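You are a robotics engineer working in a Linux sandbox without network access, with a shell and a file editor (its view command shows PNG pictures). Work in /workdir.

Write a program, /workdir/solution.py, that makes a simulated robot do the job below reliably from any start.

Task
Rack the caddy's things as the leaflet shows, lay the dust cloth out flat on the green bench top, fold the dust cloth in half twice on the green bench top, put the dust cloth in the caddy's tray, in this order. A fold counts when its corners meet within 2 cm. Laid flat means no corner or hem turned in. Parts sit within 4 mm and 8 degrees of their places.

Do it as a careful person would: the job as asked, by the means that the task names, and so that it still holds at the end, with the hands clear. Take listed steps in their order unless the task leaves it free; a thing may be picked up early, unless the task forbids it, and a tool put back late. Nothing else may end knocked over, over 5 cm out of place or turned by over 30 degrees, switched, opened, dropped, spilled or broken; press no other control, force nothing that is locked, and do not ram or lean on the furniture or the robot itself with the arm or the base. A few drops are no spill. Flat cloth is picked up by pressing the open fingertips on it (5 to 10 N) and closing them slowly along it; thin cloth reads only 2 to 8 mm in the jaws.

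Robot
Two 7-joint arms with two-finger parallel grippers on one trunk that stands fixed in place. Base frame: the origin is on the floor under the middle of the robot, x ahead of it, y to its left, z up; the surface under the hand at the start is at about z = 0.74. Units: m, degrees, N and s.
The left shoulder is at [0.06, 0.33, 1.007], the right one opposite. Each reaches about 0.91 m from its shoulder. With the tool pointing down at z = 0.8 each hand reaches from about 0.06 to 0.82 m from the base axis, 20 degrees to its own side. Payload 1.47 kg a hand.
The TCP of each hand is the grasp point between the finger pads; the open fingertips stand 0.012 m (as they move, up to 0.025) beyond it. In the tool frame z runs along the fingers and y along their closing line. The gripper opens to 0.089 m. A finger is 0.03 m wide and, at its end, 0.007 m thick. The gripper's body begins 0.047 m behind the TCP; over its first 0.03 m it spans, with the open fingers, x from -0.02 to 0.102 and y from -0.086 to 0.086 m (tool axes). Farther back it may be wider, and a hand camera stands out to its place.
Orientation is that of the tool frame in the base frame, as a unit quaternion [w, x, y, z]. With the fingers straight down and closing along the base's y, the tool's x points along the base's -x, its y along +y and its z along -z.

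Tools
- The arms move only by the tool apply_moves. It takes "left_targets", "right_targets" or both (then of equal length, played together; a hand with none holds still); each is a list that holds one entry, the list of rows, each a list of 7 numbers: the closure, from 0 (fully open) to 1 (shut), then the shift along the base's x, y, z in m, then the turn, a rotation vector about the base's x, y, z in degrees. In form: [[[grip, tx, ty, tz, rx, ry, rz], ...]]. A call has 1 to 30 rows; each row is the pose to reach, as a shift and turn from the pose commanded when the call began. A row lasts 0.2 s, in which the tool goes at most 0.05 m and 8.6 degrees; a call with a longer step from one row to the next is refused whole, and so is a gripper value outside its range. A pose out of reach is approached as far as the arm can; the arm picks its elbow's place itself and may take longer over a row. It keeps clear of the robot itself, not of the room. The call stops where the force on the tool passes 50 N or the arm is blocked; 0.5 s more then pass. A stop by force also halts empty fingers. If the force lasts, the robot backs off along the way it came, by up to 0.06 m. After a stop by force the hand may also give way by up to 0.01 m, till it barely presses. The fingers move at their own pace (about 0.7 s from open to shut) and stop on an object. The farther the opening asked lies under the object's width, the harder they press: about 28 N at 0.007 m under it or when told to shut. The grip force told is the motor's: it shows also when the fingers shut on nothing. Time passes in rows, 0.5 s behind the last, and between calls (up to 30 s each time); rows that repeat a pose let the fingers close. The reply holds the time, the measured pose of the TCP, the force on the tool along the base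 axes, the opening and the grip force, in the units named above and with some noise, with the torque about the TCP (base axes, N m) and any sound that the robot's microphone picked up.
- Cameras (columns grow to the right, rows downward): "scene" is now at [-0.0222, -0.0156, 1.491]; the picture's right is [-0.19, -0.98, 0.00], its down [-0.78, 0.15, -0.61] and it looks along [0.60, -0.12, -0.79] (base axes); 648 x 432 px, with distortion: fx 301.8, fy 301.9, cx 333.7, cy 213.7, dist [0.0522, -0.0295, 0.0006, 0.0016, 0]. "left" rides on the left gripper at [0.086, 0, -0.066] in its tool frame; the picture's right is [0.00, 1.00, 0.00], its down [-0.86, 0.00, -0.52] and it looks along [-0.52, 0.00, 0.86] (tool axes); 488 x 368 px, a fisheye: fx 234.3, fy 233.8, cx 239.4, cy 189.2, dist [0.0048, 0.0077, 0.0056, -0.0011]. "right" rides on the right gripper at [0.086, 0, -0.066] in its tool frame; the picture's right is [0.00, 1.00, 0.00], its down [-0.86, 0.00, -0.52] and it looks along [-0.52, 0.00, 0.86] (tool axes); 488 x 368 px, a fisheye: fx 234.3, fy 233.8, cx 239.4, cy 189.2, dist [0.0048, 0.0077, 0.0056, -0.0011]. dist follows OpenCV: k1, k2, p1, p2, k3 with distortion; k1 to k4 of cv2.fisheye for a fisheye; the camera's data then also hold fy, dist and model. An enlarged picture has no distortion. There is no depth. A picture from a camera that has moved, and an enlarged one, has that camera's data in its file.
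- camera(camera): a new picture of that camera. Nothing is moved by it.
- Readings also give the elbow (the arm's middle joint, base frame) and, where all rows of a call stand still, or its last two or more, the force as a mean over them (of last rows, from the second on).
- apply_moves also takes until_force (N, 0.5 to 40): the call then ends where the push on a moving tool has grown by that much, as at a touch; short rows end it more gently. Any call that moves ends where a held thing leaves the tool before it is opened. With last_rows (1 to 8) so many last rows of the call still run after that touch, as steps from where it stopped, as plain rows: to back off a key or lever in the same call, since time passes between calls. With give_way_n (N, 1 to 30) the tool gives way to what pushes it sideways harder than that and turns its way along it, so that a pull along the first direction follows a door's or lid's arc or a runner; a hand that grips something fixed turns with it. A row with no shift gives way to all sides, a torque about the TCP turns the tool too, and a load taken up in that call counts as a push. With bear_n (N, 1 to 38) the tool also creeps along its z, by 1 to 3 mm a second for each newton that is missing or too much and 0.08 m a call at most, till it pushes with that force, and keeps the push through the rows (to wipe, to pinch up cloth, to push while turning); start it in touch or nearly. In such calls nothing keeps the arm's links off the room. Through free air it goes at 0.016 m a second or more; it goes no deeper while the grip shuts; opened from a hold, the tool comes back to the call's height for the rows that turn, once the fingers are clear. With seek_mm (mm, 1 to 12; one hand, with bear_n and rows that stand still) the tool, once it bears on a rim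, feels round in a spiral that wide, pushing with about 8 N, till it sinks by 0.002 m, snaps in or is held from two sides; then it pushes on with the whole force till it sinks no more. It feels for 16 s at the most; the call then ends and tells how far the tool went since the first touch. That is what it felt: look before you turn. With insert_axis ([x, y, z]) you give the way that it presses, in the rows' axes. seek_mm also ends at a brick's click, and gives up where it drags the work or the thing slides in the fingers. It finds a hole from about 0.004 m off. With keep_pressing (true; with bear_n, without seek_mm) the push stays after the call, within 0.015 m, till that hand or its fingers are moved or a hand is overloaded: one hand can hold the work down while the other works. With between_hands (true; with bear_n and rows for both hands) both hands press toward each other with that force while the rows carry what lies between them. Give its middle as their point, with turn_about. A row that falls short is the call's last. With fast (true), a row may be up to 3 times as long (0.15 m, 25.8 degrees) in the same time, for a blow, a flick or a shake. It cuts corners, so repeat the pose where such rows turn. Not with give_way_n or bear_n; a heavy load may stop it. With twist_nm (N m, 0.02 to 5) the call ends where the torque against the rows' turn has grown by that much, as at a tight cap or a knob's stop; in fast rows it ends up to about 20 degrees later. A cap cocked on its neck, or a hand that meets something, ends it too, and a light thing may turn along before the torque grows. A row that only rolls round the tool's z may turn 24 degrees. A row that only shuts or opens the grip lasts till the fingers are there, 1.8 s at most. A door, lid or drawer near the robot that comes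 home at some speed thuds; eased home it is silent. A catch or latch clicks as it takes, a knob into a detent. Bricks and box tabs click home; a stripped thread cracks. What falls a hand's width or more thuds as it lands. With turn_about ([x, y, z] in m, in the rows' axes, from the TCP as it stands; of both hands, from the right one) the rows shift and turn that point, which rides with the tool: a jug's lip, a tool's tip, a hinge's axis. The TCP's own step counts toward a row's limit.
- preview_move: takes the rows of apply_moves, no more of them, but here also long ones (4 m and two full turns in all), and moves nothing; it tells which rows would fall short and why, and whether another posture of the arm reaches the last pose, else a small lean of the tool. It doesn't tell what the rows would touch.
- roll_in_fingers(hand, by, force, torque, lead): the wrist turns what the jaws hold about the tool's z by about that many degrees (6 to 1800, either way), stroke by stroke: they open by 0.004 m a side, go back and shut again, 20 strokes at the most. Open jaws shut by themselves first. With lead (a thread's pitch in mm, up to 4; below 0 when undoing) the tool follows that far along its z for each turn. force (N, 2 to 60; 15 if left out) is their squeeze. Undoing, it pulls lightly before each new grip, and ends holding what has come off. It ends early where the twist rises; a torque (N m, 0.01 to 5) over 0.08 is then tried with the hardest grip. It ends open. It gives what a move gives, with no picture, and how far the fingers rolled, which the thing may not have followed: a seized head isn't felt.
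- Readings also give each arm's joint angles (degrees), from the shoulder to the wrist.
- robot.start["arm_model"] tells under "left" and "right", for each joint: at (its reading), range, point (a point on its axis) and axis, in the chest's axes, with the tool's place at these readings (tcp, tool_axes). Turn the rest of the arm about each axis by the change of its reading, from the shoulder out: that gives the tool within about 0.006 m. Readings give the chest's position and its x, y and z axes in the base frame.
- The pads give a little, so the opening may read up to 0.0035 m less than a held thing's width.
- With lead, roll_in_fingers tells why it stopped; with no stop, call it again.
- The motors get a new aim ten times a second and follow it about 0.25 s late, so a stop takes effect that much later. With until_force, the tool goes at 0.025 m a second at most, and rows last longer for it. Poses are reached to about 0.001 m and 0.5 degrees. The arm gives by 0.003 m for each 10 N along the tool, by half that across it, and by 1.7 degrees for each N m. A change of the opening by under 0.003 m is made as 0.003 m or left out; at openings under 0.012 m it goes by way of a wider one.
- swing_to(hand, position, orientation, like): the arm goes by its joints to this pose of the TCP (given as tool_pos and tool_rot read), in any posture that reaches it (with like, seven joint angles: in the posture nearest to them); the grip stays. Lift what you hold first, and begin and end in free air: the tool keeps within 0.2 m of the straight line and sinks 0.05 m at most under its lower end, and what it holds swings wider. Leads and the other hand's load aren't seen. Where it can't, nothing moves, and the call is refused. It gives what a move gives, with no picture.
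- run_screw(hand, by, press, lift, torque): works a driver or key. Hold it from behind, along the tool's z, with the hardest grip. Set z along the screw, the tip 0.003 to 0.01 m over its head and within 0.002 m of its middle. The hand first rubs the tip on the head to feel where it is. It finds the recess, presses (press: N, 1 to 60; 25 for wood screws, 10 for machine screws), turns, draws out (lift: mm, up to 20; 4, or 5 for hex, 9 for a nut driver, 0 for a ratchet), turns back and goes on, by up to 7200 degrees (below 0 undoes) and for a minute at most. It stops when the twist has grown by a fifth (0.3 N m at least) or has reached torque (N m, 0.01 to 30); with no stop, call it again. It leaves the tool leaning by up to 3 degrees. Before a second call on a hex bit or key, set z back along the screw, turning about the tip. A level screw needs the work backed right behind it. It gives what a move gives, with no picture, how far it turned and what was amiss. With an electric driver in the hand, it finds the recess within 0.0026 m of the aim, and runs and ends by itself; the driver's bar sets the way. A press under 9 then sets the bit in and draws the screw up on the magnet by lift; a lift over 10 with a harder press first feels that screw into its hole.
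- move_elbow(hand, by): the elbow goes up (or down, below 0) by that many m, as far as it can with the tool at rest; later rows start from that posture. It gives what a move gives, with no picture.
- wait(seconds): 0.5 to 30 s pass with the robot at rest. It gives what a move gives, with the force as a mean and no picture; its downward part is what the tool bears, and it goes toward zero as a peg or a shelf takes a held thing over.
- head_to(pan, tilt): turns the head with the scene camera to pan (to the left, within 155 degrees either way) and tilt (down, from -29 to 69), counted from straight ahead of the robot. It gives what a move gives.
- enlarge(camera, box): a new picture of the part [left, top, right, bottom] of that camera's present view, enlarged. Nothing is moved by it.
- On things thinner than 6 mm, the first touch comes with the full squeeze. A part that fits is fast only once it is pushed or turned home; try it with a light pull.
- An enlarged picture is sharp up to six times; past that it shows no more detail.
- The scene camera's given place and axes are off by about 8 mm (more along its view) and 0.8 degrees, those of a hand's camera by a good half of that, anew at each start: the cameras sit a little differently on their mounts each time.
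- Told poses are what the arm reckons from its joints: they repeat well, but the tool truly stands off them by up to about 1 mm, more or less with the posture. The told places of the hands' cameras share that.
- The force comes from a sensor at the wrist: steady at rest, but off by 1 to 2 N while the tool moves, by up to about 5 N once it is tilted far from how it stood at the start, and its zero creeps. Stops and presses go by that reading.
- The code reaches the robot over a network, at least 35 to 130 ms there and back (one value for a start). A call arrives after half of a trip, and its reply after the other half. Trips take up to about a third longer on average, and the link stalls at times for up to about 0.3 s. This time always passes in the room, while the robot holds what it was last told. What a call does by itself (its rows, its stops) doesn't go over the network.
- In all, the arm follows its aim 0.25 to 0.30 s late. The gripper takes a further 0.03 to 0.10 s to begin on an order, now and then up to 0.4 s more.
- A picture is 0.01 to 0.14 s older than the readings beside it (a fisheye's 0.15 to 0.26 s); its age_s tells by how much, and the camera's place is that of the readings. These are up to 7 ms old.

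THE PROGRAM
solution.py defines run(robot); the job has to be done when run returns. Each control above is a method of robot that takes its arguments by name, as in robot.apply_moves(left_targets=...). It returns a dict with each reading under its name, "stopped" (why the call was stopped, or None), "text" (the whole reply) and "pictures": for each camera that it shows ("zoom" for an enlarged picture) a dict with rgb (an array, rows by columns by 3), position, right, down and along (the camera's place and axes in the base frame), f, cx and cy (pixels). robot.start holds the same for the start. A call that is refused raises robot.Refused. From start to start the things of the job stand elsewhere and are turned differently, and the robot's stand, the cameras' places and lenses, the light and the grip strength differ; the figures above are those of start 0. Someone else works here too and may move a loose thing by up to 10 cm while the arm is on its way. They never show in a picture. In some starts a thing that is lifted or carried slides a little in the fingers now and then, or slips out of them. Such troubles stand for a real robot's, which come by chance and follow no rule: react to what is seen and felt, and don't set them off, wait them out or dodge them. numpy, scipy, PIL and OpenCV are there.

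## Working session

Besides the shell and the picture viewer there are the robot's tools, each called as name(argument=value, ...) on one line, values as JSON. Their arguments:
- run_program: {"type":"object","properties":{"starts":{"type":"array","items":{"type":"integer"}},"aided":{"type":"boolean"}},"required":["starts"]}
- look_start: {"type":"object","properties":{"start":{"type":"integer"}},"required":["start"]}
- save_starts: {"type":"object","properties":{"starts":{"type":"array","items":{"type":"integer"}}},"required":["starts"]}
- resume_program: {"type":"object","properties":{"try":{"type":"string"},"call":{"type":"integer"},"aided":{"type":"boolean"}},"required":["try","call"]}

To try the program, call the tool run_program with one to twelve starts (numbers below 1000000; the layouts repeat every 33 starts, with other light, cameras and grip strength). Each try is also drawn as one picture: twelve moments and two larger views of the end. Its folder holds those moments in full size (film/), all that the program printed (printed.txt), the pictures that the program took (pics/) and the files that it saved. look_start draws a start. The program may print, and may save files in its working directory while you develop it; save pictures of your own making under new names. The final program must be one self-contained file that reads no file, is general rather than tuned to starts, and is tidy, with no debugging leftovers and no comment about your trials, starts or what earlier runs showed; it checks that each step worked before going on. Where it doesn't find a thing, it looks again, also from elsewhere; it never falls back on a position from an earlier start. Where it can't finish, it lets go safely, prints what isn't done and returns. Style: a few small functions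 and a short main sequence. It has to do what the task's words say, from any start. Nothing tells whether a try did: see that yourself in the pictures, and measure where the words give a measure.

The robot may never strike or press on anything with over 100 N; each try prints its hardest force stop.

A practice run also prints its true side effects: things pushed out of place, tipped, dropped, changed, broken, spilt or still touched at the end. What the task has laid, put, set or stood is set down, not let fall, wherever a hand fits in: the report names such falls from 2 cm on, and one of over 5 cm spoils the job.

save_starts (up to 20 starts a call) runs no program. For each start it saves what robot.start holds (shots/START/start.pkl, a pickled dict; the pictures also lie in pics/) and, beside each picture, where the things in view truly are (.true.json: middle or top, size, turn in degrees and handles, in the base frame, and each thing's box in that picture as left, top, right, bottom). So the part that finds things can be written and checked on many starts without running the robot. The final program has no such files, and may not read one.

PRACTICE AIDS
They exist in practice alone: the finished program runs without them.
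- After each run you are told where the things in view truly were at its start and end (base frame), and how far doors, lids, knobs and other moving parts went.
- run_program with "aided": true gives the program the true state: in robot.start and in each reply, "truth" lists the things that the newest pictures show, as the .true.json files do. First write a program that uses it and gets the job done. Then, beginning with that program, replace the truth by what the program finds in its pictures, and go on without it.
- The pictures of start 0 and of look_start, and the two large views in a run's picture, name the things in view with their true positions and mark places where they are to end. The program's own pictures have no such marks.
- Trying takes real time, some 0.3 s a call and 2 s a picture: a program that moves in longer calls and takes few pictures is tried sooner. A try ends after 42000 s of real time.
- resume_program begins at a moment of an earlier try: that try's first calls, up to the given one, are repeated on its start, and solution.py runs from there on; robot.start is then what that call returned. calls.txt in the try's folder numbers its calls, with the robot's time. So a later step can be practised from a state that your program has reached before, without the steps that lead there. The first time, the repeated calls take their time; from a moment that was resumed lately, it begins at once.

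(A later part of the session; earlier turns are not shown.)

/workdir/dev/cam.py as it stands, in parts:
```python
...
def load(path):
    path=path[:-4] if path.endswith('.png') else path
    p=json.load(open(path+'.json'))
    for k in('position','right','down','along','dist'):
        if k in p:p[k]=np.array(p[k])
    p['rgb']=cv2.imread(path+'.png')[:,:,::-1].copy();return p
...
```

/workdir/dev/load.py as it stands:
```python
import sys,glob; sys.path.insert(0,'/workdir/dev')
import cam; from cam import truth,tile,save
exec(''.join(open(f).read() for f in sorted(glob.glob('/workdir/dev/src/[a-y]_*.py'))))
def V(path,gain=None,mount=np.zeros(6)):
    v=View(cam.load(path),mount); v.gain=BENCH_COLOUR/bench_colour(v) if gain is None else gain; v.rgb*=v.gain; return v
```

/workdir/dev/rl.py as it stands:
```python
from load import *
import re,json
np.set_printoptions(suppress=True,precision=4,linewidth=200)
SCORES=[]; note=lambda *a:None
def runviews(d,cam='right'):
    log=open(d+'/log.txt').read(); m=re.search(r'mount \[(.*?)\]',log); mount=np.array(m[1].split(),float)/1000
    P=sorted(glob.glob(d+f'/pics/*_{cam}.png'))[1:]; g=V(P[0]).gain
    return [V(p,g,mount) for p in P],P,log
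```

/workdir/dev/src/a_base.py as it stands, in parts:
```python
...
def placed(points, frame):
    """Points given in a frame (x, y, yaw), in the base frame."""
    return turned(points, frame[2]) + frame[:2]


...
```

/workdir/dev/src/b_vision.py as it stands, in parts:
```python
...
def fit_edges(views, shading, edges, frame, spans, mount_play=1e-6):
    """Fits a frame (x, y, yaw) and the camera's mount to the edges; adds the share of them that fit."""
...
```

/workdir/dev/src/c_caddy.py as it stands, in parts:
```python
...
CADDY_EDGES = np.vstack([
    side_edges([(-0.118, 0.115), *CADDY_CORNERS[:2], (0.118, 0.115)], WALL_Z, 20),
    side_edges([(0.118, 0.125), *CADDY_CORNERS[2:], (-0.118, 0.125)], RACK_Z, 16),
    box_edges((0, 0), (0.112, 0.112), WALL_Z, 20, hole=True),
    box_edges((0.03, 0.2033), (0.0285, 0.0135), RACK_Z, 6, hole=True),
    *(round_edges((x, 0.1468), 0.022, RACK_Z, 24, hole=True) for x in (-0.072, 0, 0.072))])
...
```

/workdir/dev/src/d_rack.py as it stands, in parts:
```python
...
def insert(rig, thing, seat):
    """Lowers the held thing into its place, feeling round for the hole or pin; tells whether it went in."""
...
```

run_program(starts=[132,125,142,153,161,163,145,150,137,162,143,134], aided=true)

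```text
start 132: the program ran to its end; ended at 322 s after 194 calls; force stops 0; side effects: none; picture: runs/018_start132/film.png
truly, at the start (base frame, m): blue tester pot middle [0.452, -0.427, 0.774], turned -7.0 degrees; green tester pot middle [0.47, -0.282, 0.774], turned -7.0 degrees; red tester pot middle [0.615, -0.3, 0.774], turned -7.0 degrees; roller sleeve middle [0.606, -0.373, 0.796], turned -97.0 degrees; roller sleeve middle [0.597, -0.445, 0.796], turned -97.0 degrees; yellow edging tape middle [0.539, -0.324, 0.758], turned -97.0 degrees; purple edging tape middle [0.529, -0.403, 0.758], turned -97.0 degrees; sanding sponge middle [0.461, -0.355, 0.783], turned 173.0 degrees; dust cloth middle [0.606, 0.198, 0.757], its own corners [[0.7, 0.323, 0.745], [0.493, 0.284, 0.745], [0.498, 0.08, 0.755], [0.723, 0.114, 0.745]], 43% lying open; green bench top top [0.721, -0.12, 0.74], turned -90.0 degrees; caddy's tray top [0.534, -0.364, 0.746], turned -97.0 degrees; paint caddy middle [0.59, -0.371, 0.775], turned -97.0 degrees; cloth tray middle [0.606, 0.196, 0.748], turned -81.0 degrees
truly, at the end (base frame, m): blue tester pot middle [0.688, -0.314, 0.774], turned 64.0 degrees; green tester pot middle [0.676, -0.384, 0.774], turned 73.0 degrees; red tester pot middle [0.666, -0.456, 0.774], turned 71.0 degrees; roller sleeve middle [0.744, -0.303, 0.816], turned -103.0 degrees; roller sleeve middle [0.72, -0.481, 0.816], turned -99.0 degrees; yellow edging tape middle [0.737, -0.357, 0.778], turned -128.0 degrees; purple edging tape middle [0.737, -0.357, 0.802], turned -109.0 degrees; sanding sponge middle [0.727, -0.422, 0.783], turned 82.0 degrees; dust cloth middle [0.606, 0.198, 0.757], its own corners [[0.7,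 0.323, 0.745], [0.493, 0.284, 0.745], [0.498, 0.08, 0.755], [0.723, 0.114, 0.745]], 43% lying open; green bench top top [0.721, -0.12, 0.74], turned -90.0 degrees; caddy's tray top [0.531, -0.364, 0.746], turned -98.0 degrees

start 125: the program ran to its end; ended at 89 s after 47 calls; force stops 0; side effects: none; picture: runs/018_start125/film.png
truly, at the start (base frame, m): blue tester pot middle [0.507, -0.251, 0.774], turned 4.0 degrees; green tester pot middle [0.496, -0.105, 0.774], turned 4.0 degrees; red tester pot middle [0.642, -0.095, 0.774], turned 4.0 degrees; roller sleeve middle [0.647, -0.168, 0.796], turned -86.0 degrees; roller sleeve middle [0.652, -0.24, 0.796], turned -86.0 degrees; yellow edging tape middle [0.571, -0.133, 0.758], turned -86.0 degrees; purple edging tape middle [0.577, -0.213, 0.758], turned -86.0 degrees; sanding sponge middle [0.501, -0.178, 0.783], turned -176.0 degrees; dust cloth middle [0.643, 0.312, 0.757], its own corners [[0.699, 0.457, 0.745], [0.51, 0.363, 0.745], [0.571, 0.168, 0.755], [0.778, 0.263, 0.745]], 43% lying open; green bench top top [0.721, 0.03, 0.74], turned -90.0 degrees; caddy's tray top [0.574, -0.173, 0.746], turned -86.0 degrees; paint caddy middle [0.631, -0.169, 0.775], turned -86.0 degrees; cloth tray middle [0.644, 0.31, 0.748], turned -65.0 degrees
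truly, at the end (base frame, m): blue tester pot middle [0.454, -0.278, 0.774], turned 7.0 degrees; green tester pot middle [0.429, -0.129, 0.774], turned 5.0 degrees; red tester pot middle [0.578, -0.114, 0.774], turned 7.0 degrees; roller sleeve middle [0.589, -0.187, 0.796], turned -81.0 degrees; roller sleeve middle [0.6, -0.26, 0.796], turned -81.0 degrees; yellow edging tape middle [0.552, -0.135, 0.77], turned -52.0 degrees; purple edging tape middle [0.524, -0.236, 0.758], turned -82.0 degrees; sanding sponge middle [0.441, -0.203, 0.783], turned -174.0 degrees; dust cloth middle [0.643, 0.312, 0.757], its own corners [[0.699, 0.457, 0.745], [0.51, 0.363, 0.745], [0.571, 0.168, 0.755], [0.778, 0.263, 0.745]], 43% lying open; green bench top top [0.721, 0.03, 0.74], turned -90.0 degrees; caddy's tray top [0.513, -0.195, 0.746], turned -84.0 degrees; paint caddy middle [0.57, -0.189, 0.775], turned -84.0 degrees

start 142: the program ran to its end; ended at 283 s after 167 calls; force stops 0; side effects: none; picture: runs/018_start142/film.png
truly, at the start (base frame, m): blue tester pot middle [0.452, -0.516, 0.774], turned -1.0 degrees; green tester pot middle [0.454, -0.37, 0.774], turned -1.0 degrees; red tester pot middle [0.6, -0.372, 0.774], turned -1.0 degrees; roller sleeve middle [0.599, -0.445, 0.796], turned -91.0 degrees; roller sleeve middle [0.598, -0.518, 0.796], turned -91.0 degrees; yellow edging tape middle [0.527, -0.404, 0.758], turned -91.0 degrees; purple edging tape middle [0.526, -0.484, 0.758], turned -91.0 degrees; sanding sponge middle [0.453, -0.443, 0.783], turned 179.0 degrees; dust cloth middle [0.587, 0.28, 0.757], its own corners [[0.711, 0.376, 0.745], [0.501, 0.393, 0.745], [0.452, 0.195, 0.755], [0.678, 0.169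, 0.745]], 42% lying open; green bench top top [0.721, -0.02, 0.74], turned -90.0 degrees; caddy's tray top [0.526, -0.444, 0.746], turned -91.0 degrees; paint caddy middle [0.583, -0.445, 0.775], turned -91.0 degrees; cloth tray middle [0.587, 0.278, 0.748], turned -96.0 degrees; leaflet middle [0.862, -0.042, 0.873], turned -93.0 degrees
truly, at the end (base frame, m): blue tester pot middle [0.667, -0.378, 0.774], turned -85.0 degrees; green tester pot middle [0.665, -0.45, 0.774], turned -85.0 degrees; red tester pot middle [0.662, -0.521, 0.774], turned -29.0 degrees; roller sleeve middle [0.722, -0.361, 0.816], turned -94.0 degrees; roller sleeve middle [0.716, -0.541, 0.816], turned -95.0 degrees; yellow edging tape middle [0.721, -0.416, 0.778], turned -44.0 degrees; purple edging tape middle [0.722, -0.415, 0.802], turned -74.0 degrees; sanding sponge middle [0.72, -0.481, 0.783], turned -92.0 degrees; dust cloth middle [0.587, 0.28, 0.757], its own corners [[0.711, 0.376, 0.745], [0.501, 0.393, 0.745], [0.452, 0.195, 0.755], [0.678, 0.169, 0.745]], 42% lying open; green bench top top [0.721, -0.02, 0.74], turned -90.0 degrees; caddy's tray top [0.517, -0.444, 0.746], turned -92.0 degrees

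start 153: the program ran to its end; ended at 289 s after 169 calls; force stops 0; side effects: none; picture: runs/018_start153/film.png
truly, at the start (base frame, m): blue tester pot middle [0.635, -0.641, 0.774], turned 32.0 degrees; green tester pot middle [0.556, -0.518, 0.774], turned 32.0 degrees; red tester pot middle [0.68, -0.44, 0.774], turned 32.0 degrees; roller sleeve middle [0.719, -0.501, 0.796], turned -58.0 degrees; roller sleeve middle [0.758, -0.563, 0.796], turned -58.0 degrees; yellow edging tape middle [0.636, -0.506, 0.758], turned -58.0 degrees; purple edging tape middle [0.679, -0.574, 0.758], turned -58.0 degrees; sanding sponge middle [0.595, -0.579, 0.783], turned -148.0 degrees; dust cloth middle [0.609, 0.321, 0.757], its own corners [[0.723, 0.427, 0.745], [0.513, 0.425, 0.745], [0.482, 0.224, 0.755], [0.71, 0.219, 0.745]], 42% lying open; green bench top top [0.771, -0.02, 0.74], turned -90.0 degrees; caddy's tray top [0.657, -0.54, 0.746], turned -58.0 degrees
truly, at the end (base frame, m): blue tester pot middle [0.745, -0.403, 0.774], turned -54.0 degrees; green tester pot middle [0.783, -0.465, 0.774], turned -45.0 degrees; red tester pot middle [0.819, -0.527, 0.774], turned 8.0 degrees; roller sleeve middle [0.785, -0.359, 0.816], turned -50.0 degrees; roller sleeve middle [0.877, -0.513, 0.816], turned -53.0 degrees; yellow edging tape middle [0.813, -0.405, 0.778], turned 0.0 degrees; purple edging tape middle [0.813, -0.405, 0.802], turned -50.0 degrees; sanding sponge middle [0.846, -0.461, 0.783], turned -59.0 degrees; dust cloth middle [0.609, 0.321, 0.757], its own corners [[0.723, 0.427, 0.745], [0.513, 0.425, 0.745], [0.482, 0.224, 0.755], [0.71, 0.219, 0.745]], 42% lying open; green bench top top [0.771, -0.02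, 0.74], turned -90.0 degrees; caddy's tray top [0.658, -0.541, 0.746], turned -59.0 degrees

start 161: the program ran to its end; ended at 272 s after 160 calls; force stops 0; side effects: none; picture: runs/018_start161/film.png
truly, at the start (base frame, m): blue tester pot middle [0.651, -0.517, 0.774], turned 36.0 degrees; green tester pot middle [0.566, -0.398, 0.774], turned 36.0 degrees; red tester pot middle [0.685, -0.313, 0.774], turned 36.0 degrees; roller sleeve middle [0.727, -0.372, 0.796], turned -54.0 degrees; roller sleeve middle [0.77, -0.432, 0.796], turned -54.0 degrees; yellow edging tape middle [0.644, -0.382, 0.758], turned -54.0 degrees; purple edging tape middle [0.691, -0.448, 0.758], turned -54.0 degrees; sanding sponge middle [0.609, -0.458, 0.783], turned -144.0 degrees; dust cloth middle [0.658, 0.351, 0.757], its own corners [[0.757, 0.471, 0.745], [0.549, 0.441, 0.745], [0.545, 0.237, 0.755], [0.772, 0.262, 0.745]], 43% lying open; green bench top top [0.821, 0.03, 0.74], turned -90.0 degrees; caddy's tray top [0.668, -0.415, 0.746], turned -54.0 degrees; cloth tray middle [0.659, 0.349, 0.748], turned -83.0 degrees
truly, at the end (base frame, m): blue tester pot middle [0.735, -0.264, 0.774], turned -52.0 degrees; green tester pot middle [0.778, -0.321, 0.774], turned -39.0 degrees; red tester pot middle [0.821, -0.38, 0.774], turned 7.0 degrees; roller sleeve middle [0.77, -0.216, 0.816], turned -48.0 degrees; roller sleeve middle [0.877, -0.36, 0.816], turned -44.0 degrees; yellow edging tape middle [0.802, -0.259, 0.778], turned 1.0 degrees; purple edging tape middle [0.802, -0.259, 0.802], turned -44.0 degrees; sanding sponge middle [0.841, -0.312, 0.783], turned -53.0 degrees; dust cloth middle [0.658, 0.351, 0.757], its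 own corners [[0.757, 0.471, 0.745], [0.549, 0.441, 0.745], [0.545, 0.237, 0.755], [0.772, 0.262, 0.745]], 43% lying open; green bench top top [0.821, 0.03, 0.74], turned -90.0 degrees; caddy's tray top [0.662, -0.41, 0.746], turned -53.0 degrees

start 163: the program ran to its end; ended at 391 s after 222 calls; force stops 0; side effects: none; picture: runs/018_start163/film.png
truly, at the start (base frame, m): blue tester pot middle [0.532, -0.045, 0.774], turned -59.0 degrees; green tester pot middle [0.657, 0.03, 0.774], turned -59.0 degrees; red tester pot middle [0.733, -0.095, 0.774], turned -59.0 degrees; roller sleeve middle [0.67, -0.132, 0.796], turned -149.0 degrees; roller sleeve middle [0.608, -0.17, 0.796], turned -149.0 degrees; yellow edging tape middle [0.667, -0.049, 0.758], turned -149.0 degrees; purple edging tape middle [0.598, -0.091, 0.758], turned -149.0 degrees; sanding sponge middle [0.595, -0.008, 0.783], turned 121.0 degrees; dust cloth middle [0.641, 0.324, 0.757], its own corners [[0.728, 0.454, 0.745], [0.523, 0.403, 0.745], [0.54, 0.2, 0.755], [0.763, 0.247, 0.745]], 43% lying open; green bench top top [0.771, 0.03, 0.74], turned -90.0 degrees; caddy's tray top [0.632, -0.07, 0.746], turned -149.0 degrees; paint caddy middle [0.662, -0.119, 0.775], turned -149.0 degrees; cloth tray middle [0.642, 0.322, 0.748], turned -77.0 degrees
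truly, at the end (base frame, m): blue tester pot middle [0.772, -0.162, 0.774], turned 24.0 degrees; green tester pot middle [0.71, -0.2, 0.774], turned 7.0 degrees; red tester pot middle [0.649, -0.238, 0.774], turned -17.0 degrees; roller sleeve middle [0.663, -0.293, 0.816], turned -148.0 degrees; roller sleeve middle [0.816, -0.2, 0.816], turned -158.0 degrees; yellow edging tape middle [0.77, -0.229, 0.778], turned 173.0 degrees; purple edging tape middle [0.77, -0.229, 0.802], turned -168.0 degrees; sanding sponge middle [0.714, -0.264, 0.783], turned 31.0 degrees; dust cloth middle [0.641, 0.324, 0.757], its own corners [[0.728, 0.454, 0.745], [0.523, 0.403, 0.745], [0.54, 0.2, 0.755], [0.763, 0.247, 0.745]], 43% lying open; green bench top top [0.771, 0.03, 0.74], turned -90.0 degrees; caddy's tray top [0.634, -0.073, 0.746], turned -149.0 degrees

start 145: the program ran to its end; ended at 168 s after 88 calls; force stops 0; side effects: none; picture: runs/018_start145/film.png
truly, at the start (base frame, m): blue tester pot middle [0.576, -0.315, 0.774], turned -71.0 degrees; green tester pot middle [0.714, -0.267, 0.774], turned -71.0 degrees; red tester pot middle [0.762, -0.405, 0.774], turned -71.0 degrees; roller sleeve middle [0.693, -0.429, 0.796], turned -161.0 degrees; roller sleeve middle [0.624, -0.453, 0.796], turned -161.0 degrees; yellow edging tape middle [0.707, -0.347, 0.758], turned -161.0 degrees; purple edging tape middle [0.631, -0.373, 0.758], turned -161.0 degrees; sanding sponge middle [0.645, -0.291, 0.783], turned 109.0 degrees; dust cloth middle [0.717, 0.252, 0.757], its own corners [[0.839, 0.35, 0.745], [0.629, 0.364, 0.745], [0.583, 0.165, 0.755], [0.81, 0.142, 0.745]], 43% lying open; green bench top top [0.821, -0.02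, 0.74], turned -90.0 degrees; caddy's tray top [0.669, -0.36, 0.746], turned -161.0 degrees; cloth tray middle [0.717, 0.25, 0.748], turned -95.0 degrees
truly, at the end (base frame, m): blue tester pot middle [0.474, -0.314, 0.774], turned -74.0 degrees; green tester pot middle [0.622, -0.273, 0.774], turned -74.0 degrees; red tester pot middle [0.666, -0.406, 0.774], turned -71.0 degrees; roller sleeve middle [0.594, -0.431, 0.796], turned -161.0 degrees; roller sleeve middle [0.521, -0.456, 0.796], turned -159.0 degrees; yellow edging tape middle [0.667, -0.542, 0.778], turned 170.0 degrees; purple edging tape middle [0.668, -0.541, 0.802], turned -168.0 degrees; sanding sponge middle [0.608, -0.561, 0.793], turned 19.0 degrees; dust cloth middle [0.717, 0.252, 0.757], its own corners [[0.839, 0.35, 0.745], [0.629, 0.364, 0.745], [0.583, 0.165, 0.755], [0.81, 0.142, 0.745]], 43% lying open; green bench top top [0.821, -0.02, 0.74], turned -90.0 degrees; caddy's tray top [0.566, -0.362, 0.746], turned -161.0 degrees; paint caddy middle [0.585, -0.416, 0.775], turned -161.0 degrees

start 150: the program ran to its end; ended at 289 s after 164 calls; force stops 0; side effects: none; picture: runs/018_start150/film.png
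truly, at the start (base frame, m): blue tester pot middle [0.545, -0.002, 0.774], turned -88.0 degrees; green tester pot middle [0.69, 0.004, 0.774], turned -88.0 degrees; red tester pot middle [0.697, -0.142, 0.774], turned -88.0 degrees; roller sleeve middle [0.624, -0.145, 0.796], turned -178.0 degrees; roller sleeve middle [0.551, -0.148, 0.796], turned -178.0 degrees; yellow edging tape middle [0.661, -0.07, 0.758], turned -178.0 degrees; purple edging tape middle [0.581, -0.074, 0.758], turned -178.0 degrees; sanding sponge middle [0.618, 0.001, 0.783], turned 92.0 degrees; dust cloth middle [0.691, 0.281, 0.757], its own corners [[0.827, 0.359, 0.745], [0.621, 0.404, 0.745], [0.546, 0.215, 0.755], [0.766, 0.158, 0.745]], 42% lying open; green bench top top [0.821, 0.03, 0.74], turned -90.0 degrees; caddy's tray top [0.621, -0.072, 0.746], turned -178.0 degrees; paint caddy middle [0.623, -0.129, 0.775], turned -178.0 degrees
truly, at the end (base frame, m): blue tester pot middle [0.695, -0.217, 0.774], turned -2.0 degrees; green tester pot middle [0.624, -0.221, 0.774], turned -1.0 degrees; red tester pot middle [0.554, -0.225, 0.774], turned -39.0 degrees; roller sleeve middle [0.539, -0.281, 0.816], turned -173.0 degrees; roller sleeve middle [0.717, -0.271, 0.816], turned 177.0 degrees; yellow edging tape middle [0.663, -0.275, 0.778], turned 149.0 degrees; purple edging tape middle [0.663, -0.274, 0.802], turned 175.0 degrees; sanding sponge middle [0.6, -0.279, 0.783], turned 3.0 degrees; dust cloth middle [0.691, 0.281, 0.757], its own corners [[0.827, 0.359, 0.745], [0.621, 0.404, 0.745], [0.546, 0.215, 0.755], [0.766, 0.158, 0.745]], 42% lying open; green bench top top [0.821, 0.03, 0.74], turned -90.0 degrees; caddy's tray top [0.616, -0.073, 0.746],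 turned -177.0 degrees

start 137: the program ran to its end; ended at 326 s after 197 calls; force stops 0; side effects: none; picture: runs/018_start137/film.png
truly, at the start (base frame, m): blue tester pot middle [0.785, -0.399, 0.774], turned 158.0 degrees; green tester pot middle [0.731, -0.534, 0.774], turned 158.0 degrees; red tester pot middle [0.595, -0.481, 0.774], turned 158.0 degrees; roller sleeve middle [0.622, -0.413, 0.796], turned 68.0 degrees; roller sleeve middle [0.649, -0.345, 0.796], turned 68.0 degrees; yellow edging tape middle [0.675, -0.477, 0.758], turned 68.0 degrees; purple edging tape middle [0.705, -0.402, 0.758], turned 68.0 degrees; sanding sponge middle [0.758, -0.467, 0.783], turned -22.0 degrees; dust cloth middle [0.604, 0.392, 0.757], its own corners [[0.714, 0.502, 0.745], [0.504, 0.492, 0.745], [0.481, 0.29, 0.755], [0.708, 0.293, 0.745]], 42% lying open; green bench top top [0.671, 0.03, 0.74], turned -90.0 degrees; leaflet middle [0.799, 0.004, 0.873], turned -86.0 degrees; cloth tray middle [0.604, 0.389, 0.748], turned -88.0 degrees
truly, at the end (base frame, m): blue tester pot middle [0.521, -0.46, 0.774], turned 81.0 degrees; green tester pot middle [0.546, -0.392, 0.774], turned 80.0 degrees; red tester pot middle [0.573, -0.325, 0.774], turned 96.0 degrees; roller sleeve middle [0.526, -0.289, 0.816], turned 73.0 degrees; roller sleeve middle [0.463, -0.457, 0.816], turned 69.0 degrees; yellow edging tape middle [0.481, -0.407, 0.778], turned 115.0 degrees; purple edging tape middle [0.481, -0.407, 0.802], turned 90.0 degrees; sanding sponge middle [0.503, -0.345, 0.783], turned 70.0 degrees; dust cloth middle [0.604, 0.392, 0.757], its own corners [[0.714, 0.502, 0.745], [0.504, 0.492, 0.745], [0.481, 0.29,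 0.755], [0.708, 0.293, 0.745]], 42% lying open; green bench top top [0.671, 0.03, 0.74], turned -90.0 degrees; caddy's tray top [0.686, -0.442, 0.746], turned 70.0 degrees

start 162: the program ran to its end; ended at 303 s after 182 calls; force stops 0; side effects: none; picture: runs/018_start162/film.png
truly, at the start (base frame, m): blue tester pot middle [0.819, -0.493, 0.774], turned 131.0 degrees; green tester pot middle [0.709, -0.59, 0.774], turned 131.0 degrees; red tester pot middle [0.613, -0.48, 0.774], turned 131.0 degrees; roller sleeve middle [0.668, -0.432, 0.796], turned 41.0 degrees; roller sleeve middle [0.723, -0.384, 0.796], turned 41.0 degrees; yellow edging tape middle [0.686, -0.513, 0.758], turned 41.0 degrees; purple edging tape middle [0.746, -0.46, 0.758], turned 41.0 degrees; sanding sponge middle [0.764, -0.542, 0.783], turned -49.0 degrees; dust cloth middle [0.573, 0.283, 0.757], its own corners [[0.652, 0.418, 0.745], [0.451, 0.356, 0.745], [0.479, 0.154, 0.755], [0.698, 0.213, 0.745]], 43% lying open; green bench top top [0.671, 0.03, 0.74], turned -90.0 degrees; caddy's tray top [0.716, -0.487, 0.746], turned 41.0 degrees; cloth tray middle [0.573, 0.281, 0.748], turned -74.0 degrees
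truly, at the end (base frame, m): blue tester pot middle [0.566, -0.416, 0.774], turned 53.0 degrees; green tester pot middle [0.62, -0.369, 0.774], turned 72.0 degrees; red tester pot middle [0.675, -0.323, 0.774], turned 106.0 degrees; roller sleeve middle [0.517, -0.385, 0.816], turned 36.0 degrees; roller sleeve middle [0.654, -0.269, 0.816], turned 42.0 degrees; yellow edging tape middle [0.556, -0.35, 0.778], turned 94.0 degrees; purple edging tape middle [0.557, -0.35, 0.802], turned 67.0 degrees; sanding sponge middle [0.606, -0.307, 0.783], turned -140.0 degrees; dust cloth middle [0.573, 0.283, 0.757], its own corners [[0.652, 0.418, 0.745], [0.451, 0.356, 0.745], [0.479, 0.154, 0.755], [0.698, 0.213, 0.745]], 43% lying open; green bench top top [0.671, 0.03, 0.74], turned -90.0 degrees; caddy's tray top [0.716, -0.482, 0.746], turned 40.0 degrees

start 143: the program ran to its end; ended at 226 s after 136 calls; force stops 0; side effects: none; picture: runs/018_start143/film.png
truly, at the start (base frame, m): blue tester pot middle [0.413, -0.173, 0.774], turned -38.0 degrees; green tester pot middle [0.502, -0.058, 0.774], turned -38.0 degrees; red tester pot middle [0.617, -0.147, 0.774], turned -38.0 degrees; roller sleeve middle [0.573, -0.205, 0.796], turned -128.0 degrees; roller sleeve middle [0.528, -0.262, 0.796], turned -128.0 degrees; yellow edging tape middle [0.539, -0.128, 0.758], turned -128.0 degrees; purple edging tape middle [0.49, -0.192, 0.758], turned -128.0 degrees; sanding sponge middle [0.457, -0.116, 0.783], turned 142.0 degrees; dust cloth middle [0.618, 0.216, 0.757], its own corners [[0.719, 0.336, 0.745], [0.51, 0.308, 0.745], [0.504, 0.105, 0.755], [0.731, 0.127, 0.745]], 42% lying open; green bench top top [0.671,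 -0.02, 0.74], turned -90.0 degrees; caddy's tray top [0.515, -0.16, 0.746], turned -128.0 degrees; paint caddy middle [0.56, -0.195, 0.775], turned -128.0 degrees; cloth tray middle [0.619, 0.214, 0.748], turned -84.0 degrees
truly, at the end (base frame, m): blue tester pot middle [0.417, -0.167, 0.767], turned -39.0 degrees; green tester pot middle [0.501, -0.058, 0.774], turned -38.0 degrees; red tester pot middle [0.617, -0.147, 0.774], turned -38.0 degrees; roller sleeve middle [0.621, -0.355, 0.816], turned -125.0 degrees; roller sleeve middle [0.73, -0.212, 0.816], turned -130.0 degrees; yellow edging tape middle [0.699, -0.255, 0.778], turned -156.0 degrees; purple edging tape middle [0.699, -0.255, 0.802], turned -135.0 degrees; sanding sponge middle [0.658, -0.308, 0.783], turned 53.0 degrees; dust cloth middle [0.618, 0.216, 0.757], its own corners [[0.719, 0.336, 0.745], [0.51, 0.308, 0.745], [0.504, 0.105, 0.755], [0.731, 0.127, 0.745]], 42% lying open; green bench top top [0.671, -0.02, 0.74], turned -90.0 degrees; caddy's tray top [0.515, -0.16, 0.746], turned -128.0 degrees; paint caddy middle [0.56, -0.195, 0.775], turned -128.0 degrees; leaflet middle [0.885, -0.02, 0.873], turned -90.0 degrees

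start 134: the program ran to its end; ended at 301 s after 172 calls; force stops 0; side effects: none; picture: runs/018_start134/film.png
truly, at the start (base frame, m): blue tester pot middle [0.77, -0.356, 0.774], turned 174.0 degrees; green tester pot middle [0.755, -0.501, 0.774], turned 174.0 degrees; red tester pot middle [0.61, -0.487, 0.774], turned 174.0 degrees; roller sleeve middle [0.617, -0.414, 0.796], turned 84.0 degrees; roller sleeve middle [0.625, -0.342, 0.796], turned 84.0 degrees; yellow edging tape middle [0.686, -0.461, 0.758], turned 84.0 degrees; purple edging tape middle [0.694, -0.382, 0.758], turned 84.0 degrees; sanding sponge middle [0.763, -0.429, 0.783], turned -6.0 degrees; dust cloth middle [0.575, 0.127, 0.757], its own corners [[0.709, 0.208, 0.745], [0.502, 0.249, 0.745], [0.431, 0.059, 0.755], [0.652, 0.006, 0.745]], 43% lying open; green bench top top [0.721, -0.12, 0.74], turned -90.0 degrees; caddy's tray top [0.69, -0.421, 0.746], turned 84.0 degrees; cloth tray middle [0.575, 0.125, 0.748], turned -103.0 degrees
truly, at the end (base frame, m): blue tester pot middle [0.54, -0.488, 0.774], turned -87.0 degrees; green tester pot middle [0.544, -0.416, 0.774], turned -96.0 degrees; red tester pot middle [0.545, -0.344, 0.774], turned -131.0 degrees; roller sleeve middle [0.492, -0.323, 0.816], turned 90.0 degrees; roller sleeve middle [0.482, -0.502, 0.816], turned 90.0 degrees; yellow edging tape middle [0.485, -0.449, 0.778], turned 57.0 degrees; purple edging tape middle [0.485, -0.448, 0.802], turned 75.0 degrees; sanding sponge middle [0.489, -0.383, 0.783], turned 87.0 degrees; dust cloth middle [0.575, 0.127, 0.757], its own corners [[0.709, 0.208, 0.745], [0.502, 0.249, 0.745], [0.431, 0.059, 0.755], [0.652, 0.006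, 0.745]], 43% lying open; green bench top top [0.721, -0.12, 0.74], turned -90.0 degrees; caddy's tray top [0.689, -0.423, 0.746], turned 87.0 degrees
```

```bash
cd /workdir/runs; for d in 018_*; do echo == $d $(grep -E "^(FAILED|BACK|RACKED|ASIDE)" $d/log.txt | cut -c1-40 | sed 's/r:.*//'); grep -E "^(take|insert|LOST|STOPPED|NOT WH|PUT BACK|  WRONG)" $d/log.txt | sed 's/ t=.*//; s/ room.*//; s/insert (0, 0)//; s/insert \[.*\]/n/; s/take /|/; s/stopped in row//; s/(right hand): the held thing left.*//' | tr '\n' ' ' | cut -c1-420; echo; done
```

```text
== 018_start125 FAILED the yellow tape was not found
|yellow tape STOPPED  11  LOST 

== 018_start132 RACKED t=287.2 ASIDE t=302.9 BACK t=319.1
|yellow tape  1.3 |purple tape  -0.4 |sponge  -0.2 |sleeve  -0.4 |sleeve STOPPED  1  STOPPED  1  STOPPED  1  STOPPED  1  STOPPED  1  STOPPED  1  STOPPED  1   37.5 n 0.2 |blue pot  17.9 n 18.6 n 18.4 n 19.5 n -0.5 |green pot  18.8 n 19.2 n 19.1 n 20.1 n 0.0 |red pot  19.7 n 19.8 n 20.0 n 20.0 n 18.4 n 20.0 n 19.8 n 19.6 n 19.9 n 19.6 n -0.1 

== 018_start134 RACKED t=264.3 ASIDE t=281.1 BACK t=298.2
|yellow tape  1.5 |purple tape  -0.3 |sponge  18.9 n 19.1 n -0.8 |sleeve |sleeve  -0.2 |sleeve  0.3 |blue pot  -0.6 |green pot  0.4 |red pot  -0.5 

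== 018_start137 RACKED t=306.2 ASIDE t=306.2 BACK t=323.3
|yellow tape  39.9 n -0.6 |purple tape  -1.2 |sponge  3.7 |sleeve STOPPED  1  STOPPED  1  STOPPED  1  STOPPED  1   44.0 n 0.7 |sleeve STOPPED  8   14.7 |blue pot  30.4 n 30.3 n 30.3 n 30.4 n 30.1 n 31.2 n 30.6 n 29.9 n 29.2 n 29.0 n 29.6 n 30.1 n 30.4 PUT BACK |blue pot  -1.5 |green pot  -0.4 |red pot  -0.6 

== 018_start142 RACKED t=280.1 ASIDE t=280.1 BACK t=280.1
|yellow tape  -0.2 |purple tape  0.1 |sponge  20.3 n 20.1 n 20.5 n 20.3 n 19.8 n 19.9 n 0.1 |sleeve  45.3 n 0.5 |sleeve  0.5 |blue pot  19.1 n 18.1 n 19.1 n 19.9 n -0.3 |green pot  18.1 n 18.3 n 18.6 n 20.0 n -0.2 |red pot  0.4 

== 018_start143 FAILED the blue pot was not found
|yellow tape  -0.2 |purple tape  0.4 |sponge  0.0 |sleeve  -0.4 |sleeve  0.0 |blue pot  31.0 n 31.0 n 30.8 n 30.7 n 30.9 n 30.5 n 30.8 n 30.7 n 30.6 n 30.3 n 30.8 n 31.2 n 30.8 PUT BACK   WRONG blue pot 0.0218 

== 018_start145 FAILED the sponge was not found
|yellow tape  5.0 |purple tape  3.4 |sponge  18.2 n 17.4 n 16.6 n 15.8 n 15.6 n 14.4 n 8.2 

== 018_start150 RACKED t=251.1 ASIDE t=270.3 BACK t=287.0
|yellow tape  -0.8 |purple tape  0.1 |sponge  0.6 |sleeve STOPPED  1  STOPPED  1  STOPPED  1   44.0 n 43.8 n -1.2 |sleeve  0.4 |blue pot  0.5 |green pot  -1.7 |red pot  -0.2 

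== 018_start153 RACKED t=256.4 ASIDE t=256.4 BACK t=285.6
|yellow tape  -0.6 |purple tape  -0.2 |sponge  11.0 |sleeve  0.2 |sleeve  0.3 |blue pot  -0.2 |green pot  -0.1 |red pot  -0.9 

== 018_start161 RACKED t=241.7 ASIDE t=256.3 BACK t=269.5
|yellow tape  0.0 |purple tape  -0.2 |sponge  0.5 |sleeve  40.2 n -0.5 |sleeve  0.6 |blue pot  -0.4 |green pot  -0.2 |red pot  -0.2 

== 018_start162 RACKED t=268.8 ASIDE t=284.1 BACK t=300.1
|yellow tape  0.4 |purple tape  -1.0 |sponge  20.2 n 20.0 n 20.0 n 20.0 n 19.6 n 19.5 n 19.4 n 19.4 n 19.5 n -0.5 |sleeve  0.6 |sleeve  40.2 n 0.2 |blue pot  16.9 n 18.4 n 0.0 |green pot  11.6 |red pot  0.2 

== 018_start163 RACKED t=308.2 ASIDE t=340.1 BACK t=387.0
|yellow tape  0.5 |purple tape  -0.4 |sponge  20.0 n 19.6 n 18.3 n 17.9 n 18.3 n 17.1 n 17.0 n 21.0 n 20.9 n 17.3 n 16.8 n 16.6 n 15.7 PUT BACK |sponge  -0.4 |sleeve  -0.1 |sleeve  0.3 |blue pot  0.9 |green pot  -0.5 |red pot  -1.3 
```

```bash
cd /workdir/runs; f(){ sed 's/, /,/g; s/ {}//; s/\([^0-9]\)0\.\([0-9]\)/\1.\2/g' | cut -c1-150; }; python3 - <<'E'
import re,glob,numpy as np
for d in sorted(glob.glob('018_*')):
    L=open(d+'/log.txt').read().split('\ntake ')[1:]; out=[]
    for b in L:
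        n=b[:3]; tr=re.findall(r'truth .*? off \[(.*?)\] top (\S+) tip (\S+) tilt (\S+)',b); c=re.search(r'carried.*?\] \[(\S+),',b); h=re.search(r'held (None|\[.*?\]) \(.*?\) (None|\[.*?\])',b)
        if len(tr)<2: out.append(n+' -'); continue
        yaw=np.radians(float(c[1])); o=np.array(tr[1][0].split(),float); loc=-np.array([o@[np.cos(yaw),np.sin(yaw)],o@[-np.sin(yaw),np.cos(yaw)]])
        f=lambda s:'None' if s=='None' else ','.join(f'{float(x):.1f}' for x in s.strip('[]').split())
        out.append(f"{n}: true({loc[0]:.1f},{loc[1]:.1f},{(float(tr[1][1])-float(tr[1][2])-.015)*1000:.0f},T{tr[1][3]}) seen({f(h[1])}) dc({f(h[2])}) n{b.count('insert')}")
    print(d); [print('   ',o) for o in out]
E
grep -A14 "take sleeve" 018_start132/log.txt | sed -n '16,32p' | f
```

```text
018_start125
    yel: true(126.8,97.8,-43,T90) seen(None) dc(0.1,-0.4) n0
018_start132
    yel: true(0.2,-0.5,-1,T0) seen(None) dc(0.8,0.7) n1
    pur: true(-0.8,-1.2,0,T0) seen(-1.5,-1.7) dc(-0.6,0.5) n1
    spo: true(-0.9,-0.3,0,T1) seen(-3.6,0.7) dc(-0.3,0.0) n1
    sle: true(0.2,0.4,-0,T0) seen(None) dc(0.3,-0.3) n1
    sle: true(0.7,-0.1,-0,T0) seen(None) dc(-0.1,0.0) n2
    blu: true(-1.8,-1.4,1,T1) seen(None) dc(-0.1,0.2) n5
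    gre: true(-1.6,-1.2,0,T1) seen(None) dc(-1.0,0.9) n5
    red: true(-3.7,-1.8,0,T0) seen(None) dc(0.2,0.3) n11
018_start134
    yel: true(0.8,0.8,-2,T1) seen(0.2,-0.8) dc(0.1,0.7) n1
    pur: true(2.3,-0.1,1,T0) seen(-0.4,-0.3) dc(-0.0,0.9) n1
    spo: true(3.0,-0.1,1,T0) seen(0.4,1.4) dc(0.9,0.8) n3
    sle -
    sle: true(0.9,0.5,0,T1) seen(None) dc(0.5,1.1) n1
    sle: true(0.4,0.3,0,T1) seen(None) dc(0.0,1.3) n1
    blu: true(0.2,0.4,0,T1) seen(-1.0,1.7) dc(-0.1,0.9) n1
    gre: true(-0.6,-0.1,-0,T0) seen(None) dc(0.1,0.9) n1
    red: true(1.3,-0.1,0,T1) seen(None) dc(0.1,-0.4) n1
018_start137
    yel: true(-1.7,0.1,1,T1) seen(None) dc(-0.6,0.9) n2
    pur: true(-0.1,-0.3,1,T1) seen(-1.1,-1.4) dc(-0.4,0.5) n1
    spo: true(-0.0,0.4,-4,T0) seen(3.7,1.0) dc(-0.2,0.4) n1
    sle: true(1.6,-0.7,1,T0) seen(None) dc(-0.2,1.5) n2
    sle: true(1.4,0.3,-1,T0) seen(None) dc(0.1,0.2) n1
    blu: true(2.9,0.2,-11,T1) seen(None) dc(0.1,1.3) n13
    blu: true(-0.5,-0.5,2,T1) seen(None) dc(0.2,0.7) n1
    gre: true(0.2,0.4,1,T1) seen(2.1,-0.2) dc(0.5,0.7) n1
    red: true(1.1,0.2,1,T0) seen(None) dc(0.2,1.6) n1
018_start142
    yel: true(1.4,0.5,1,T1) seen(1.4,0.1) dc(-0.6,1.6) n1
    pur: true(0.5,0.5,0,T1) seen(1.0,0.9) dc(0.6,0.8) n1
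    spo: true(1.7,0.2,-1,T0) seen(1.8,-0.6) dc(0.6,1.3) n7
    sle: true(2.0,0.2,-1,T1) seen(None) dc(0.7,0.3) n2
    sle: true(-0.2,-1.0,-1,T1) seen(None) dc(-0.6,0.0) n1
    blu: true(-2.2,0.4,0,T0) seen(None) dc(0.2,0.3) n5
    gre: true(-1.9,0.5,1,T0) seen(None) dc(0.6,0.5) n5
    red: true(-0.3,0.5,-0,T0) seen(None) dc(0.4,0.1) n1
018_start143
    yel: true(-0.3,0.2,0,T0) seen(None) dc(-0.0,-0.5) n1
    pur: true(-0.6,-0.1,-0,T1) seen(0.2,-2.5) dc(1.8,-1.2) n1
    spo: true(0.2,0.0,0,T0) seen(None) dc(-0.2,-0.7) n1
    sle: true(-0.8,-0.1,1,T1) seen(None) dc(-0.3,-0.1) n1
    sle: true(-0.8,-0.0,-0,T0) seen(None) dc(-0.3,-1.2) n1
    blu: true(-7.0,0.1,-12,T0) seen(None) dc(0.4,-0.2) n13
018_start145
    yel: true(-0.9,0.2,-5,T1) seen(None) dc(-0.1,0.3) n1
    pur: true(-0.2,0.6,-3,T0) seen(None) dc(-0.0,0.0) n1
    spo: true(-0.6,0.5,0,T1) seen(None) dc(0.3,0.6) n7
018_start150
    yel: true(-1.1,0.6,2,T1) seen(None) dc(-0.5,-0.1) n1
    pur: true(-0.2,0.1,0,T0) seen(-1.1,1.6) dc(0.2,-0.6) n1
    spo: true(1.0,0.7,0,T1) seen(None) dc(0.1,0.4) n1
    sle: true(3.7,0.8,2,T0) seen(None) dc(0.1,0.2) n3
    sle: true(1.2,0.3,0,T1) seen(None) dc(-0.8,2.1) n1
    blu: true(1.4,0.9,-0,T0) seen(2.2,2.2) dc(-0.3,-1.1) n1
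    gre: true(0.7,0.5,1,T1) seen(0.3,1.5) dc(-0.0,-0.3) n1
    red: true(0.1,0.1,0,T0) seen(None) dc(-0.3,-0.4) n1
018_start153
    yel: true(0.6,-0.2,1,T0) seen(-2.8,0.4) dc(-1.5,1.2) n1
    pur: true(0.8,0.7,0,T0) seen(0.4,-0.4) dc(-0.3,0.4) n1
    spo: true(0.6,-0.6,-11,T2) seen(10.9,-1.9) dc(-0.4,2.2) n1
    sle: true(2.6,-0.3,-0,T0) seen(None) dc(-0.0,1.9) n1
    sle: true(3.9,-0.6,0,T1) seen(None) dc(-1.2,-0.1) n1
    blu: true(0.1,0.7,0,T0) seen(None) dc(-1.2,-0.2) n1
    gre: true(1.5,0.2,-0,T0) seen(None) dc(-0.2,-0.0) n1
    red: true(0.6,-0.1,1,T0) seen(None) dc(0.0,1.1) n1
018_start161
    yel: true(0.6,0.3,1,T0) seen(-1.8,-1.1) dc(-0.4,0.6) n1
    pur: true(0.9,0.7,0,T0) seen(0.3,-1.6) dc(-0.3,-0.0) n1
    spo: true(2.1,0.6,-1,T1) seen(-0.3,-1.6) dc(-0.6,1.4) n1
    sle: true(3.6,0.1,1,T1) seen(None) dc(-0.1,0.0) n2
    sle: true(2.8,0.7,-0,T1) seen(None) dc(-0.5,-0.2) n1
    blu: true(0.7,1.1,0,T0) seen(None) dc(-0.9,0.8) n1
    gre: true(0.4,0.7,-0,T0) seen(None) dc(-0.2,-1.1) n1
    red: true(-0.1,0.5,0,T1) seen(None) dc(0.4,0.5) n1
018_start162
    yel: true(-2.0,-0.2,0,T1) seen(None) dc(-0.4,-0.9) n1
    pur: true(-1.6,-0.9,1,T0) seen(-0.1,-0.3) dc(-0.8,-0.7) n1
    spo: true(1.1,0.1,-0,T0) seen(2.4,-2.0) dc(-0.5,-0.3) n10
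    sle: true(0.2,0.1,-0,T1) seen(None) dc(-1.2,0.3) n1
    sle: true(-1.3,0.7,-0,T0) seen(None) dc(-0.2,-1.1) n2
    blu: true(-2.7,-1.1,1,T0) seen(None) dc(-0.7,-1.1) n3
    gre: true(-2.4,-0.3,-11,T1) seen(None) dc(-0.9,0.1) n1
    red: true(-1.8,-1.1,-0,T0) seen(None) dc(-0.4,0.1) n1
018_start163
    yel: true(-1.2,-0.5,-0,T1) seen(-0.1,1.1) dc(0.1,-0.5) n1
    pur: true(-0.7,-0.2,-0,T0) seen(-0.2,0.8) dc(0.3,-0.8) n1
    spo: true(1.6,0.2,-0,T0) seen(1.1,-1.1) dc(-0.6,-0.3) n13
    spo: true(0.4,-0.5,1,T1) seen(-1.7,-0.2) dc(0.0,0.5) n1
    sle: true(1.4,-0.4,-0,T1) seen(None) dc(-0.1,0.8) n1
    sle: true(1.8,-0.5,-0,T0) seen(None) dc(-0.1,0.2) n1
    blu: true(1.0,-0.6,-1,T0) seen(3.2,1.4) dc(0.2,0.0) n1
    gre: true(-0.6,0.0,0,T0) seen(0.6,1.3) dc(-0.2,-0.8) n1
    red: true(-0.1,0.0,1,T0) seen(-1.1,1.0) dc(0.1,-1.5) n1
STOPPED stopped in row 1 (right hand): the held thing left the tool; the commanded pose is now the measured one
STOPPED stopped in row 1 (right hand): the held thing left the tool; the commanded pose is now the measured one
STOPPED stopped in row 1 (right hand): the held thing left the tool; the commanded pose is now the measured one
STOPPED stopped in row 1 (right hand): the held thing left the tool; the commanded pose is now the measured one
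STOPPED stopped in row 1 (right hand): the held thing left the tool; the commanded pose is now the measured one
STOPPED stopped in row 1 (right hand): the held thing left the tool; the commanded pose is now the measured one
gripped t=136.5 r:[.6063,-.3738,.8315] [85.0,.0,.0] F[.0,-.4,.3] T[.05,-.01,.01] w.0264 g5.7 
put sleeve room .037 yaw -180.0
carried t=142.3 r:[.7458,-.2997,.9075] [83.0,.0,.0] F[-.2,-.3,-.4] T[.05,-.03,.0] w.0264 g5.6 
caddy [  .534   -.3638 -97.2715] .4727
held None ('sleeve',.01,.35,.31) [-.1156  .0156]
  truth sleeve off [-.2 -.7] top .922 tip .9075 tilt 0 yaw -100.0
```

```bash
cd /workdir/dev; cat > /tmp/t.py <<'E'
import sys; sys.path.insert(0,'/workdir/dev')
from rl import *
import load
load.SCORES=SCORES; load.note=note
from multiprocessing import Pool
def one(s):
    d=f'/workdir/runs/018_start{s}'; vs,P,log=runviews(d)
    C=[np.array(c.split(),float) for c in re.findall(r'caddy \[(.*?)\]',log)]
    k=log[:log.index('MOVED')].count('caddy [') ; fr=C[k]; R=[]
    for v in vs[3+k:3+k+24]:
        row=[]
        for play in (1e-6,0.001,0.003):
            f,m,sh=fit_edges([v],woodiness,CADDY_EDGES,fr,(6,3,2),play); row.append([*placed((0,.175),f),sh,m[2]-v.mount[2]])
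        R.append(row)
    R=np.array(R); z=np.array([v.position[2] for v in vs[3+k:3+k+24]]); ok=R[:,0,2]>.5; R=R[ok]; z=z[ok]
    # scatter: against neighbours
    e=R[1:,:,:2]-R[:-1,:,:2]
    return s,len(R),(np.sqrt((e**2).mean((0,2))/2)*1000).round(2),(abs(e).max((0,2))*1000).round(1),R[:,:,2].mean(0).round(2),'dz hi/lo',(R[z>1.02,2,3].mean()*1000).round(1),(R[z<0.97,2,3].mean()*1000).round(1)
for r in Pool(6).map(one,[132,142,153,161,163,150,137,162,134]): print(*r)
E
python3 /tmp/t.py
```

```text
132 23 [0.32 0.38 0.46] [1.5 1.9 1.6] [0.78 0.78 0.78] dz hi/lo 0.1 -0.3
142 24 [0.66 0.62 0.58] [2.  1.7 2.1] [0.74 0.75 0.75] dz hi/lo -0.2 -0.5
153 22 [0.72 0.69 0.67] [2.7 2.5 2.3] [0.76 0.77 0.77] dz hi/lo 0.3 0.1
161 22 [0.46 0.42 0.43] [1.8 1.3 1.3] [0.79 0.79 0.79] dz hi/lo 0.1 -0.0
163 23 [0.35 0.32 0.31] [1.1 1.  1.1] [0.76 0.77 0.77] dz hi/lo 0.2 0.2
150 22 [0.4  0.33 0.34] [1.5 1.2 1. ] [0.76 0.77 0.77] dz hi/lo 0.4 0.2
137 23 [0.73 0.79 0.88] [4.1 4.4 4.4] [0.76 0.77 0.77] dz hi/lo -0.1 -0.5
162 24 [0.54 0.54 0.51] [1.9 1.9 1.8] [0.74 0.75 0.75] dz hi/lo 0.0 -0.0
134 23 [0.49 0.47 0.4 ] [1.5 1.4 1.5] [0.78 0.79 0.79] dz hi/lo 0.3 0.1
```

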